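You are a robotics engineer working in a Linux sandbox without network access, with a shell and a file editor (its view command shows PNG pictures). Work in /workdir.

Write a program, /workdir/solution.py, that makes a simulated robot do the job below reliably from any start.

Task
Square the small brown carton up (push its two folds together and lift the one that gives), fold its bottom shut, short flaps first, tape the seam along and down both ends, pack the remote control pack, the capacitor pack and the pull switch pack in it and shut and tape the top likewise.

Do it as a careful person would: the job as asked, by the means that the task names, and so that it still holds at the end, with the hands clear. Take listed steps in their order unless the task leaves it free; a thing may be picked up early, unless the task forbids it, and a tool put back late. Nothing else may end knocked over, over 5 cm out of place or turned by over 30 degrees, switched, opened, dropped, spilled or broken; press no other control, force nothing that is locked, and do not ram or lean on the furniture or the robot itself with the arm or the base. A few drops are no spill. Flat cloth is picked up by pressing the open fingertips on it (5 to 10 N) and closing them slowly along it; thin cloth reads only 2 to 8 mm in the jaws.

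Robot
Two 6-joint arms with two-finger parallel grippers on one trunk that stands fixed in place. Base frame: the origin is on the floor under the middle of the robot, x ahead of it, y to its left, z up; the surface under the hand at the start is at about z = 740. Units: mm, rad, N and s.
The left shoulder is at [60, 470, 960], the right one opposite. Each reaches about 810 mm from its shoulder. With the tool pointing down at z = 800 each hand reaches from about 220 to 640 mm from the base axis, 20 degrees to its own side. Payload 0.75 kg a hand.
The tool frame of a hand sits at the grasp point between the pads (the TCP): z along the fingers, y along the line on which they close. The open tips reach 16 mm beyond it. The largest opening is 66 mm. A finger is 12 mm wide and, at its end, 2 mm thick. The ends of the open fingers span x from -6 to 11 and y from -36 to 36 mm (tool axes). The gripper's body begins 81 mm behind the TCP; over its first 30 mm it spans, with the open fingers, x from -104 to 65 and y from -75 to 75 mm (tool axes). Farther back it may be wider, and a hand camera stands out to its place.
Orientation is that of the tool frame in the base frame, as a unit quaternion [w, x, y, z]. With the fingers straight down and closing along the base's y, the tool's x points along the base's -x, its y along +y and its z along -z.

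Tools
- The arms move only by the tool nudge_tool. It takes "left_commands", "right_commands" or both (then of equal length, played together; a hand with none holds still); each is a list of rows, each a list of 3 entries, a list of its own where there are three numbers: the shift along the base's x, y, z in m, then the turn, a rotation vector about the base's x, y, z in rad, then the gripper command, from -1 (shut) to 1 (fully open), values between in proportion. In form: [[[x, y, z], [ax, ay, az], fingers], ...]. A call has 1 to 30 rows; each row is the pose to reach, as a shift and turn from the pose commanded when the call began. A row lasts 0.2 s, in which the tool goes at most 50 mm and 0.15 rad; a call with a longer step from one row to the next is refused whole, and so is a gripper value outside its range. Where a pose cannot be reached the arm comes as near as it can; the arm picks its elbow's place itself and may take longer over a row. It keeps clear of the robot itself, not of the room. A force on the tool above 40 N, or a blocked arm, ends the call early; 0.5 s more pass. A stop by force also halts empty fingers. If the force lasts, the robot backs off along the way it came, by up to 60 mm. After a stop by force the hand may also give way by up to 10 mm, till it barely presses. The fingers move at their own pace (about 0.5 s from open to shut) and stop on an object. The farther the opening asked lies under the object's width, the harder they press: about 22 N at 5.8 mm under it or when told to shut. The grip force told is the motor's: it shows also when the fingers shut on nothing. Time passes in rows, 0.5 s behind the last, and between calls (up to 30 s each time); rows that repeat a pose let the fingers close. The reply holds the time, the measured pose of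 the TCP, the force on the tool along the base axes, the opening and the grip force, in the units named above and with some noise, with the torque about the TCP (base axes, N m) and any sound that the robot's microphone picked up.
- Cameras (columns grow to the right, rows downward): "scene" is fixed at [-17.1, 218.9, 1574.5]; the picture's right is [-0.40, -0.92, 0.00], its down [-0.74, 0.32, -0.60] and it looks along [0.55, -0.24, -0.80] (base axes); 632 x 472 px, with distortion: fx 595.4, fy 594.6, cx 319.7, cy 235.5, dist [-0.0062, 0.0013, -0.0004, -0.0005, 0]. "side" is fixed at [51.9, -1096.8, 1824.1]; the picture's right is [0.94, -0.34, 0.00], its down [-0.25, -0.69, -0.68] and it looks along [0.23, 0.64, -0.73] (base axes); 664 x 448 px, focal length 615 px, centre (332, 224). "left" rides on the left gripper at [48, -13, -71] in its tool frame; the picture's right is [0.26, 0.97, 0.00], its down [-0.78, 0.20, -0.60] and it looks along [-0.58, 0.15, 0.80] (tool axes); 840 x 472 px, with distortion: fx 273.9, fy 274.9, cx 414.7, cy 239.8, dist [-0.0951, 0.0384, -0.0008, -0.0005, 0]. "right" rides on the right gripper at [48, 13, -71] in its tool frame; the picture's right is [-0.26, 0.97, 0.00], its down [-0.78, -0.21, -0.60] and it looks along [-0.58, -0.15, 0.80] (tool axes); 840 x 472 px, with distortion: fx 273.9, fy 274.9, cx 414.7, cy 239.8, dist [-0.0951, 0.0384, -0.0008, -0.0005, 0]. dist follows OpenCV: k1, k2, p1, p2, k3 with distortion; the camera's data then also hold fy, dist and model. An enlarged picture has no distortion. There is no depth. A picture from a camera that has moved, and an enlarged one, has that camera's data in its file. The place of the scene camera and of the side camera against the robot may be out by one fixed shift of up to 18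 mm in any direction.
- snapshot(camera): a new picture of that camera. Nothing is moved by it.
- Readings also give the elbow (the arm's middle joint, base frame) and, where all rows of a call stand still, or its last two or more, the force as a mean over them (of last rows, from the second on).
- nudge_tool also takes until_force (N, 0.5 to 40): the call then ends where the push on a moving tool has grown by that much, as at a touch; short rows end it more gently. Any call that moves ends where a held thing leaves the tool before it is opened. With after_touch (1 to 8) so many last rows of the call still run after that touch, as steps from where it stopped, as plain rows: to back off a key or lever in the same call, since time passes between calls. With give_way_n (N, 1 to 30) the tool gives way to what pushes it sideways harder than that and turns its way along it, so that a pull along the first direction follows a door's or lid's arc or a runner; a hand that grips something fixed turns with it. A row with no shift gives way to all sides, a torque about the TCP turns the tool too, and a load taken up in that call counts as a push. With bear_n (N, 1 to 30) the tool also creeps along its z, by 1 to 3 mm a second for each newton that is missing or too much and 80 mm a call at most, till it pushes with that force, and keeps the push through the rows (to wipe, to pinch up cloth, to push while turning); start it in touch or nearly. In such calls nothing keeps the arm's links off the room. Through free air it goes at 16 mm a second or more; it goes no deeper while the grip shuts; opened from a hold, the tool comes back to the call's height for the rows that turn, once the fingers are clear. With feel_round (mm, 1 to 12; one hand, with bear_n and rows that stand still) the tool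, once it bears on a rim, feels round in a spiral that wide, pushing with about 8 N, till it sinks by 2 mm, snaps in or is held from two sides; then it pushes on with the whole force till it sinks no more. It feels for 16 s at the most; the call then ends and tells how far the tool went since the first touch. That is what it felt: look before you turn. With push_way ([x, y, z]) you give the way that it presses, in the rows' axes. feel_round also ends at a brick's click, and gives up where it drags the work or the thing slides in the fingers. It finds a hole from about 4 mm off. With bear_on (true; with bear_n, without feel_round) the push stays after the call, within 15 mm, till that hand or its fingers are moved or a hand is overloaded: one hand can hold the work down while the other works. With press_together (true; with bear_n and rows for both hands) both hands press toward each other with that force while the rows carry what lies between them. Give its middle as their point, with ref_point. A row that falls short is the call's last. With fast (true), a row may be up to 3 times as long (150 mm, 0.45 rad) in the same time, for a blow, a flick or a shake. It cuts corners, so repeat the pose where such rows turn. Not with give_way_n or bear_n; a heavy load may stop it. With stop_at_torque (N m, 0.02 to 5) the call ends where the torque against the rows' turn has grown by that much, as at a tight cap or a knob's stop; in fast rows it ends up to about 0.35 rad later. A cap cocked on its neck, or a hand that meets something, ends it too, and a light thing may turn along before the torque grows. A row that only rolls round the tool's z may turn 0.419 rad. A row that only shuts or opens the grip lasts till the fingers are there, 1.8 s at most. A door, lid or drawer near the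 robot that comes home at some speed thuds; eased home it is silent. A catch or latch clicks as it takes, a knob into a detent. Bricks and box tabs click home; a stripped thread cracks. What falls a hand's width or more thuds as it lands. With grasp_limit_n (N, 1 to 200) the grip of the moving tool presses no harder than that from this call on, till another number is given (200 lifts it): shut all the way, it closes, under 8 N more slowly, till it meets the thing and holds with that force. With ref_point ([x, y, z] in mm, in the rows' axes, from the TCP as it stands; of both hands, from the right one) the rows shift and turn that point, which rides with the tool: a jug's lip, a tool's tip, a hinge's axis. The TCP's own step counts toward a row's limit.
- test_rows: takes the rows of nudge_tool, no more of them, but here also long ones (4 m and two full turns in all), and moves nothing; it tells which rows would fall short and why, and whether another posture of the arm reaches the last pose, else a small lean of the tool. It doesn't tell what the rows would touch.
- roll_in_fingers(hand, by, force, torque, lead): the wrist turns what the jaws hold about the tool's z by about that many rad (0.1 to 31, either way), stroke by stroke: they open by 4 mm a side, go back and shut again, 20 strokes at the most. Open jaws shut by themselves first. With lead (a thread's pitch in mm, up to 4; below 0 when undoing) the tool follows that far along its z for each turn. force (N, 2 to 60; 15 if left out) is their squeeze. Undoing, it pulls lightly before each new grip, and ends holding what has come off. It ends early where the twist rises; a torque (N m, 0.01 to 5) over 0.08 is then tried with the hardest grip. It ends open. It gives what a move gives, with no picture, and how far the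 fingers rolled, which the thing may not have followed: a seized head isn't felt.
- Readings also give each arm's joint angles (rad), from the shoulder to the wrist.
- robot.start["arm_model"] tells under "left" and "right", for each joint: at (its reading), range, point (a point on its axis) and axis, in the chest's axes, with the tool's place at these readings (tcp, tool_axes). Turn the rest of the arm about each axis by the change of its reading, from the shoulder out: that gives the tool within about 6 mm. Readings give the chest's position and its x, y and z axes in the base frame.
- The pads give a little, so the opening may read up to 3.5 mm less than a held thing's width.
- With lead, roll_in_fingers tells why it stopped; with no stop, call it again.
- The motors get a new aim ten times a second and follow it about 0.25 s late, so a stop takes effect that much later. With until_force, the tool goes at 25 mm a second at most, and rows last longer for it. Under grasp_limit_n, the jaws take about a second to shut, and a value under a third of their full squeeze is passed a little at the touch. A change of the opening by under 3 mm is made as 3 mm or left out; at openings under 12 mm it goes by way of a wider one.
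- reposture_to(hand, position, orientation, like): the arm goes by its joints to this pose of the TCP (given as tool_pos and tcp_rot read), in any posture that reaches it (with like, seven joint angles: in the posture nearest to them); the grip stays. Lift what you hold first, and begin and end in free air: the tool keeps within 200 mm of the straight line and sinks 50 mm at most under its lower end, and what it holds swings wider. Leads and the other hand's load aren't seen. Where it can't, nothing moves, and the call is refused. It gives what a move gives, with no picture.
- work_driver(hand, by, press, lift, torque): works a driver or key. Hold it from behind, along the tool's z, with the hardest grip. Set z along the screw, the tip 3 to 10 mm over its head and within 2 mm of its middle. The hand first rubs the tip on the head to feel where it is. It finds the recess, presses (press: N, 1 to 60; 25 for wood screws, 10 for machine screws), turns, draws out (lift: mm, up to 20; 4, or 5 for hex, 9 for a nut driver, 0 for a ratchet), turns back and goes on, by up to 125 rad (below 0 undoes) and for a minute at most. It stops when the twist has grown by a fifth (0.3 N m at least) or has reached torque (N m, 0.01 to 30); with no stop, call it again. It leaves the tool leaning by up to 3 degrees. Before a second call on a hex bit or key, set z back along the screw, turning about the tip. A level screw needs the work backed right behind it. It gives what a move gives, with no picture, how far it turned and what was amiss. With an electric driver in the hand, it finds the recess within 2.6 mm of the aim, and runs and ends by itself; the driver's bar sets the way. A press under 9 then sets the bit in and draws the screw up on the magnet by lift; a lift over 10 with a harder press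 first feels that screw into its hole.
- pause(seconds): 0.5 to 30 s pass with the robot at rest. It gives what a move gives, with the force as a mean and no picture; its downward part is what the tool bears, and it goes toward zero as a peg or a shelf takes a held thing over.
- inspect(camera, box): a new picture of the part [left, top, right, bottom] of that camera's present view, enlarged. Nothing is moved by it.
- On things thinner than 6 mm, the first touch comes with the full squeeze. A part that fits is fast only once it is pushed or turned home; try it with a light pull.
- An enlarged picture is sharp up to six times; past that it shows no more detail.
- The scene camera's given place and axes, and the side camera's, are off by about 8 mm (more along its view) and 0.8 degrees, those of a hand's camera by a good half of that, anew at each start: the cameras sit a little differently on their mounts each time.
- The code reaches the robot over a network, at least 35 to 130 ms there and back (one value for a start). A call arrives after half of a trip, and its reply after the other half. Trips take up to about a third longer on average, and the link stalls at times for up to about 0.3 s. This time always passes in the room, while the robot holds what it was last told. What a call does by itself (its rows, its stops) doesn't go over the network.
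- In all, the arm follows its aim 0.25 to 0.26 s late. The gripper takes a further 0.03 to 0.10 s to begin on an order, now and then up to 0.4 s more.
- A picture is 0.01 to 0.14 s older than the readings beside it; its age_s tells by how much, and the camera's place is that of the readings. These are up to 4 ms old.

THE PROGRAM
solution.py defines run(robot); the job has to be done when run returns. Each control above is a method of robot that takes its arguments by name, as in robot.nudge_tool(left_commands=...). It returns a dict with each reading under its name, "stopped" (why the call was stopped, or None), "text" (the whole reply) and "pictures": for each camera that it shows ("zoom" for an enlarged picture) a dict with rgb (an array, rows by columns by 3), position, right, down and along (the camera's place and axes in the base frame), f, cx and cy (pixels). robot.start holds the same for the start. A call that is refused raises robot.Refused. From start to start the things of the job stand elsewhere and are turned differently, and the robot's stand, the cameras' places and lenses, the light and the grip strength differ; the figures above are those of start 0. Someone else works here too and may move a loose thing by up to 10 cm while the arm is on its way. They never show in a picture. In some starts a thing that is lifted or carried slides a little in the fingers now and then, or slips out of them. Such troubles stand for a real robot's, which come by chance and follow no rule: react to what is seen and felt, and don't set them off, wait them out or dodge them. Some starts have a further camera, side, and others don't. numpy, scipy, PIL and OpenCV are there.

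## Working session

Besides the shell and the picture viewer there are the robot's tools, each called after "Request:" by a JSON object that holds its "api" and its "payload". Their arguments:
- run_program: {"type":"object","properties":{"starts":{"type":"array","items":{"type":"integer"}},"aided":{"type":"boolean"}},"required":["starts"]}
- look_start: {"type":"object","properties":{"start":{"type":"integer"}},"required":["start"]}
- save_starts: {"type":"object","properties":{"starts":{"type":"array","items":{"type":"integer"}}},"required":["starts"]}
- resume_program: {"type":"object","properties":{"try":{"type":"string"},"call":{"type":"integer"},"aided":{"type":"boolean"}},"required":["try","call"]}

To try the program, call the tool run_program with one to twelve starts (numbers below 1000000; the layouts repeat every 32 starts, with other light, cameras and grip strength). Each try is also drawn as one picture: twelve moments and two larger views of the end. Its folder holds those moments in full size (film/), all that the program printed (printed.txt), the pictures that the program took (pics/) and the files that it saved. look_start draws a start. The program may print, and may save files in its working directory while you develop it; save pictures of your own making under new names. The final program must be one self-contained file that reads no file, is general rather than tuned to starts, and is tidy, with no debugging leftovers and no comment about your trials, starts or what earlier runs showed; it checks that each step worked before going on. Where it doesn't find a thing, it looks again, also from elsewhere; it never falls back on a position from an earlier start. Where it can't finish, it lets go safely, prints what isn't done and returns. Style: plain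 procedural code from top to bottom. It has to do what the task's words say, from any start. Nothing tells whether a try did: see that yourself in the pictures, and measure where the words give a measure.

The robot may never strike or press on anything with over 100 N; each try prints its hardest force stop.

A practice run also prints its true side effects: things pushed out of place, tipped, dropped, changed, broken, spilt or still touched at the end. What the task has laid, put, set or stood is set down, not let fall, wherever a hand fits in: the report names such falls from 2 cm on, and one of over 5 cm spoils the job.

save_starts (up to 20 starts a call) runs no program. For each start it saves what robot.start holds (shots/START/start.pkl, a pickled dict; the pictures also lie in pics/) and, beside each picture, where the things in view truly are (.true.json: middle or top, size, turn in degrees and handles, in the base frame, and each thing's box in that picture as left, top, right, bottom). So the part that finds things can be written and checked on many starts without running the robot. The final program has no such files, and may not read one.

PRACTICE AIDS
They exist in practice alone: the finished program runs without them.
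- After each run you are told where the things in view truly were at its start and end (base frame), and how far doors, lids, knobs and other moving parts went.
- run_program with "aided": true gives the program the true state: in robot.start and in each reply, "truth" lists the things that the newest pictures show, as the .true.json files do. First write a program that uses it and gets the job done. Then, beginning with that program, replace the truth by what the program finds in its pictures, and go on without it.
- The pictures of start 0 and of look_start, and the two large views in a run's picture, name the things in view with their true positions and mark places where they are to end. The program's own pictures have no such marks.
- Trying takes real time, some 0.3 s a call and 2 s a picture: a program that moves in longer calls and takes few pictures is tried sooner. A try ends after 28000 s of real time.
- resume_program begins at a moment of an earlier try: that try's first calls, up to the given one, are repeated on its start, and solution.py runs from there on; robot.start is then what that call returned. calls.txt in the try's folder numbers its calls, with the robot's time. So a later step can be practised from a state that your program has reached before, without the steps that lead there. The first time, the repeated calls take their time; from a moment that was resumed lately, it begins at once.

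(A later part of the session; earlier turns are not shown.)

```bash
cd /workdir; ls; wc -l src/*.py
```

```text
__pycache__
dev
pics
runs
shots
solution.py
src
start0
tools
view
   32 src/dev0.py
  111 src/dev1.py
  345 src/p1_base.py
  470 src/p2_vision.py
  379 src/p3_steps.py
  281 src/p4_tape.py
  125 src/p5_job.py
   20 src/x1.py
   19 src/x2.py
    1 src/x3.py
 1783 total
```

```bash
cd /workdir; cat src/p1_base.py
```

```text
"""Erects a small carton, tapes its bottom, packs three packs in it and tapes its top.

Units are mm, N and degrees (joint angles in rad), in the robot's base frame.
"""
import cv2
import numpy as np
from scipy.optimize import least_squares
from scipy.spatial.transform import Rotation

# ---------------------------------------------------------------- geometry


def V(*a):
    return np.array(a, float)


O, X, Y, Z = V(0, 0, 0), V(1, 0, 0), V(0, 1, 0), V(0, 0, 1)
TABLE = 740.0
norm = np.linalg.norm


def unit(v):
    return np.asarray(v, float) / norm(v)


def sind(d):
    return np.sin(np.radians(d))


def cosd(d):
    return np.cos(np.radians(d))


def wrap(d, period=360):
    return (d + period / 2) % period - period / 2


def rotvec(v):
    return cv2.Rodrigues(np.asarray(v, float))[0]


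def logrot(R):
    return Rotation.from_matrix(R).as_rotvec()


def turn(axis, d):
    return rotvec(unit(axis) * np.radians(d))


def ry(d):
    c, s = cosd(d), sind(d)
    return np.array([[c, 0, s], [0, 1, 0], [-s, 0, c]])


def rz(d):
    c, s = cosd(d), sind(d)
    return np.array([[c, -s, 0], [s, c, 0], [0, 0, 1]])


def heading(d):
    return V(cosd(d), sind(d), 0)


def frame(z, y):
    """Tool axes with the fingers along z, closing as nearly along y as they can."""
    z = unit(z)
    y = unit(y - z * (y @ z))
    return np.column_stack([np.cross(y, z), y, z])


def lean(d, by, roll=0):
    """Tool axes that point down, leaning `by` toward the level direction d, jaws across d."""
    return frame(unit(d) * sind(by) - Z * cosd(by), np.cross(Z, d)) @ rz(roll)


def grid(*axes):
    return np.stack(np.meshgrid(*axes, indexing='ij'), -1).reshape(-1, len(axes)).astype(float)


# ---------------------------------------------------------------- arm model

HANDS = ('left', 'right')
SIDE = {'left': 1, 'right': -1}
SHOULDER = {'left': V(60, 470, 960), 'right': V(60, -470, 960)}
MIRROR = {'left': V(-1, 1, 1, -1, 1, -1), 'right': V(1, 1, 1, 1, 1, 1)}
UPPER_ARM, ELBOW_BEND, FOREARM, HAND = 305.9, 0.196, 300.0, 199.7
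JOINT_MIN = V(-3.054, -1.815, 0.035, -3.054, -1.832, -3.054)
JOINT_MAX = V(3.054, 1.221, 3.106, 3.054, 2.199, 3.054)
STIFFNESS = V(80, 280, 270, 70, 140, 10) * 1000          # N mm / rad
FRICTION = V(.0024, .0117, .0096, .0038, .0043, .0034)   # rad by which a joint trails
REACH = 598                                              # shoulder to wrist
TIP = V(0, 0, 16)


def forward(h, a):
    """TCP, tool axes, Jacobian and the joints' places for six joint angles."""
    a = np.degrees(a)
    R1 = rz(a[0])
    shoulder = SHOULDER[h]
    elbow = shoulder + R1 @ ry(a[1] + np.degrees(ELBOW_BEND))[:, 2] * UPPER_ARM
    R3 = R1 @ ry(a[1] + a[2])
    wrist = elbow + R3[:, 2] * FOREARM
    R4 = R3 @ rz(a[3])
    R = R4 @ ry(a[4]) @ rz(a[5])
    p = wrist + R[:, 2] * HAND
    axes = np.array([Z, R1[:, 1], R1[:, 1], R3[:, 2], R4[:, 1], R[:, 2]])
    joints = np.array([shoulder, shoulder, elbow, wrist, wrist, wrist])
    return p, R, np.vstack([np.cross(axes, p - joints).T, axes.T]), joints


def tool(h, a):
    return forward(h, a)[:2]


def wrist_reach(h, p, R):
    return norm(p - R[:, 2] * HAND - SHOULDER[h])


def drawn_in(h, p, R):
    """The pose, brought toward the shoulder on the level as far as it takes to be within easy reach."""
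    d = p - R[:, 2] * HAND - SHOULDER[h]
    return p - unit(d * (1, 1, 0)) * max(0, norm(d[:2]) - np.sqrt((REACH - 18) ** 2 - d[2] ** 2)), R


def inverse(h, p, R, flipped):
    """Joint angles for a pose, with the wrist bent one way or, flipped, the other."""
    d = p - R[:, 2] * HAND - SHOULDER[h]
    elbow = np.arccos(np.clip((d @ d - UPPER_ARM ** 2 - FOREARM ** 2) / (2 * UPPER_ARM * FOREARM), -1, 1))
    rise = np.arctan2(np.hypot(d[0], d[1]), d[2])
    rise -= np.arctan2(FOREARM * np.sin(elbow), UPPER_ARM + FOREARM * np.cos(elbow))
    a1, a2, a3 = np.arctan2(d[1], d[0]), rise - ELBOW_BEND, elbow + ELBOW_BEND
    M = (rz(np.degrees(a1)) @ ry(np.degrees(a2 + a3))).T @ R
    s = -1 if flipped else 1
    return V(a1, a2, a3, np.arctan2(s * M[1, 2], s * M[0, 2]), s * np.arccos(np.clip(M[2, 2], -1, 1)),
             np.arctan2(s * M[2, 1], -s * M[2, 0]))


def inverse_near(h, p, R, near):
    """The joint angles for a pose that follow on from `near` without a jump."""
    both = [inverse(h, p, R, flipped) for flipped in (False, True)]
    for a in both:
        a[[3, 5]] = near[[3, 5]] + wrap(a[[3, 5]] - near[[3, 5]], 2 * np.pi)
    return min(both, key=lambda a: np.abs(a - near).sum())


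def reachable(h, p, R, a):
    return wrist_reach(h, p, R) < REACH and np.all(a > JOINT_MIN) and np.all(a < JOINT_MAX)


def sag(h, a):
    """How far the arm's own weight turns each joint from its command."""
    p, _, J, joints = forward(h, a)

    def moment(d):
        return np.cross(d, -Z * 1e-6) @ J[3:]
    return (moment(joints[2] - joints[0]) * V(0, 23, 0, 0, 0, 0)
            + moment(joints[3] - joints).diagonal() * V(0, 30.4, 28, 0, 0, 0)
            + moment(p - joints[3]) * V(0, 13.6, 12.5, 38, 18.3, 0))


# ---------------------------------------------------------------- motion
# A waypoint is (TCP, tool axes, grip, push); None, or a short tuple, keeps what there is.
# The push is a force on the world, made by commanding the soft joints that much too far.

STATE = {}
ARM = {h: {} for h in HANDS}


def call(name, **arguments):
    """One robot call; keeps its readings and what was heard."""
    reply = getattr(STATE['robot'], name)(**arguments)
    if 'left_tool_pos' in reply:
        take_readings(reply)
    STATE['heard'] += ' '.join(line for line in reply['text'].split('\n') if line.startswith('heard'))
    return reply


def take_readings(reply):
    for h, arm in ARM.items():
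        w, x, y, z = reply[h + '_tcp_rot']
        told = V(*reply[h + '_joint angles'])[[0, 1, 3, 4, 5, 6]] * MIRROR[h]
        finer = inverse_near(h, V(*reply[h + '_tool_pos']), Rotation.from_quat([x, y, z, w]).as_matrix(), told)
        arm['read'] = finer if np.abs(finer - told).max() < .004 else told
        arm['p'], arm['R'] = tool(h, arm['read'] + arm['offset'])
        arm['opening'], arm['force'] = reply[h + '_opening'], V(*reply[h + '_force'])


def begin(robot):
    STATE.clear()
    STATE.update(robot=robot, heard='')
    for arm in ARM.values():
        arm.clear()
        arm.update(offset=np.zeros(6), holds=[], grip=1.0, push_at=O, load=0.0, load_at=O)
    take_readings(robot.start)
    for h in HANDS:
        hold_still(h)


def set_aim(h, a, **more):
    ARM[h].update(aim=a, **more)
    ARM[h]['aim_p'], ARM[h]['aim_R'] = tool(h, a)


def reposture(h, a, trail):
    arm = ARM[h]
    command = a - arm['offset'] - sag(h, a) + trail + lead(h, a, O)
    p, R = tool(h, command)
    x, y, z, w = Rotation.from_matrix(R).as_quat()
    reply = call('reposture_to', hand=h, position=p.tolist(), orientation=[float(v) for v in (w, x, y, z)],
                 like=np.insert(command * MIRROR[h], 2, 0).tolist())
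    set_aim(h, a, command=(p, R), trail=trail, trim=np.zeros(6), push=O)
    return reply


def hold_still(h):
    """Makes the place where the arm is its aim, with no push."""
    reposture(h, ARM[h]['read'] + ARM[h]['offset'], np.zeros(6))


def lead(h, a, push):
    """The joint offsets that give this push and bear the load in the hand."""
    arm = ARM[h]
    _, R, J, _ = forward(h, a)
    pairs = (push, arm['push_at']), (Z * arm['load'], arm['load_at'])
    return sum(J.T @ np.r_[f, np.cross(R @ r, f)] for f, r in pairs) / STIFFNESS


def command_rows(h, rows):
    """nudge_tool rows for rows of (joint angles, grip, push), and the arm's state behind them."""
    arm = ARM[h]
    p0, R0 = last_p, last_R = arm['command']
    before, trail = arm['aim'] + lead(h, arm['aim'], arm['push']), arm['trail']
    out = []
    for a, grip, push in rows:
        led = a + lead(h, a, push)
        trail, before = np.clip(trail + 4 * (led - before), -FRICTION, FRICTION), led
        p, R = tool(h, led - arm['offset'] - sag(h, a) + trail + arm['trim'])
        step, spin = p - last_p, logrot(R @ last_R.T)
        last_p = last_p + step * min(1, 49.5 / (norm(step) + 1e-9))
        last_R = rotvec(spin * min(1, .148 / (norm(spin) + 1e-9))) @ last_R
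        out.append([((last_p - p0) / 1000).tolist(), logrot(last_R @ R0.T).tolist(), float(grip)])
    return out, dict(a=a, command=(last_p, last_R), trail=trail, grip=grip, push=push)


def play(rows, **options):
    for i in range(0, len(next(iter(rows.values()))), 30):
        made = {h: command_rows(h, rows[h][i:i + 30]) for h in rows}
        reply = call('nudge_tool', **{h + '_commands': made[h][0] for h in rows}, **options)
        for h in rows:
            set_aim(h, **made[h][1])
        if reply['stopped']:
            for h in HANDS:
                hold_still(h)
            raise RuntimeError('an arm was stopped: ' + str(reply['stopped']))


def plan_rows(ways, step, spin, by_joints):
    """Rows of (joint angles, grip, push) that take the hands through their waypoints together."""
    now = {h: (ARM[h]['aim_p'], ARM[h]['aim_R'], ARM[h]['grip'], ARM[h]['push']) for h in ways}
    angles = {h: ARM[h]['aim'] for h in ways}
    rows = {h: [] for h in ways}
    for goals in zip(*ways.values()):
        goal = {h: tuple(old if new is None else new for old, new in zip(now[h], tuple(g) + (None,) * 3))
                for h, g in zip(ways, goals)}
        tracks, count = {}, 1
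        for h in ways:
            (p0, R0), (p1, R1) = now[h][:2], goal[h][:2]
            track = [angles[h]]
            end = inverse(h, p1, R1, angles[h][4] < 0)
            for u in np.linspace(0, 1, 13)[1:]:
                if by_joints:
                    a = angles[h] + (end - angles[h]) * u
                    p, R = (p1, R1) if u == 1 else tool(h, a)
                else:
                    p, R = p0 + (p1 - p0) * u, rotvec(logrot(R1 @ R0.T) * u) @ R0
                    a = inverse_near(h, p, R, track[-1])
                if not reachable(h, p, R, a):
                    raise RuntimeError('the %s arm cannot reach %s' % (h, np.round(p)))
                pa, Ra = tool(h, track[-1])
                need = max(norm(p - pa) / step, norm(logrot(R @ Ra.T)) / spin, np.abs(a - track[-1]).max() / .16)
                count = max(count, int(np.ceil(12 * need - 1e-3)))
                track.append(a)
            tracks[h] = np.array(track)
        for h in ways:
            for u in np.arange(1, count + 1) / count:
                angles[h] = V(*[np.interp(u * 12, range(13), column) for column in tracks[h].T])
                rows[h].append((angles[h], goal[h][2], now[h][3] + (goal[h][3] - now[h][3]) * u))
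        now = goal
    return rows


def move(left=None, right=None, step=30, spin=.11, dwell=0, by_joints=False, **options):
    """Takes one hand or both through lists of waypoints, at `step` mm a row at the most."""
    ways = {h: way for h, way in zip(HANDS, (left, right)) if way}
    rows = plan_rows(ways, step, spin, by_joints)
    play({h: r + r[-1:] * dwell for h, r in rows.items()}, **options)


def go(h, *waypoints, **options):
    move(**{h: list(waypoints)}, **options)


def both(*pairs, **options):
    move([pair[0] for pair in pairs], [pair[1] for pair in pairs], **options)


def shift(h, d, **options):
    go(h, (ARM[h]['aim_p'] + d, None, None, O), **options)


def set_grip(h, grip, dwell=1, **options):
    go(h, (None, None, grip), dwell=dwell, **options)


def swing(h, p, R, grip=None, flipped=False):
    """Goes to a pose in free air by the joints, whatever posture the arm is in."""
    arm = ARM[h]
    a = inverse(h, p, R, flipped)
    if not reachable(h, p, R, a):
        raise RuntimeError('the %s arm cannot reach %s' % (h, np.round(p)))
    if grip is not None and grip != arm['grip']:
        set_grip(h, grip, 0)
    reply = reposture(h, a, np.clip(4 * (a - arm['aim']), -FRICTION, FRICTION))
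    if reply['stopped'] or np.abs(arm['read'] + arm['offset'] - a).max() > .1:
        hold_still(h)
        raise RuntimeError('the %s arm did not get to %s' % (h, np.round(p)))


def settle(*hands):
    """Corrects what the arms, in free air, are short of their aims."""
    hands = [h for h in hands if norm(ARM[h]['p'] - ARM[h]['aim_p']) > 1.5]
    for h in hands:
        arm = ARM[h]
        error = arm['aim'] - arm['offset'] - arm['read']
        taken_up = np.sign(error) * FRICTION * np.where(error * arm['trail'] > 0, 1, .7)
        arm['trail'] = np.where(np.abs(error) > .002, taken_up, arm['trail'])
        arm['trim'] = arm['trim'] + error * .7
    if hands:
        play({h: [(ARM[h]['aim'], ARM[h]['grip'], ARM[h]['push'])] for h in hands})


def wait(seconds):
    call('pause', seconds=seconds)
```

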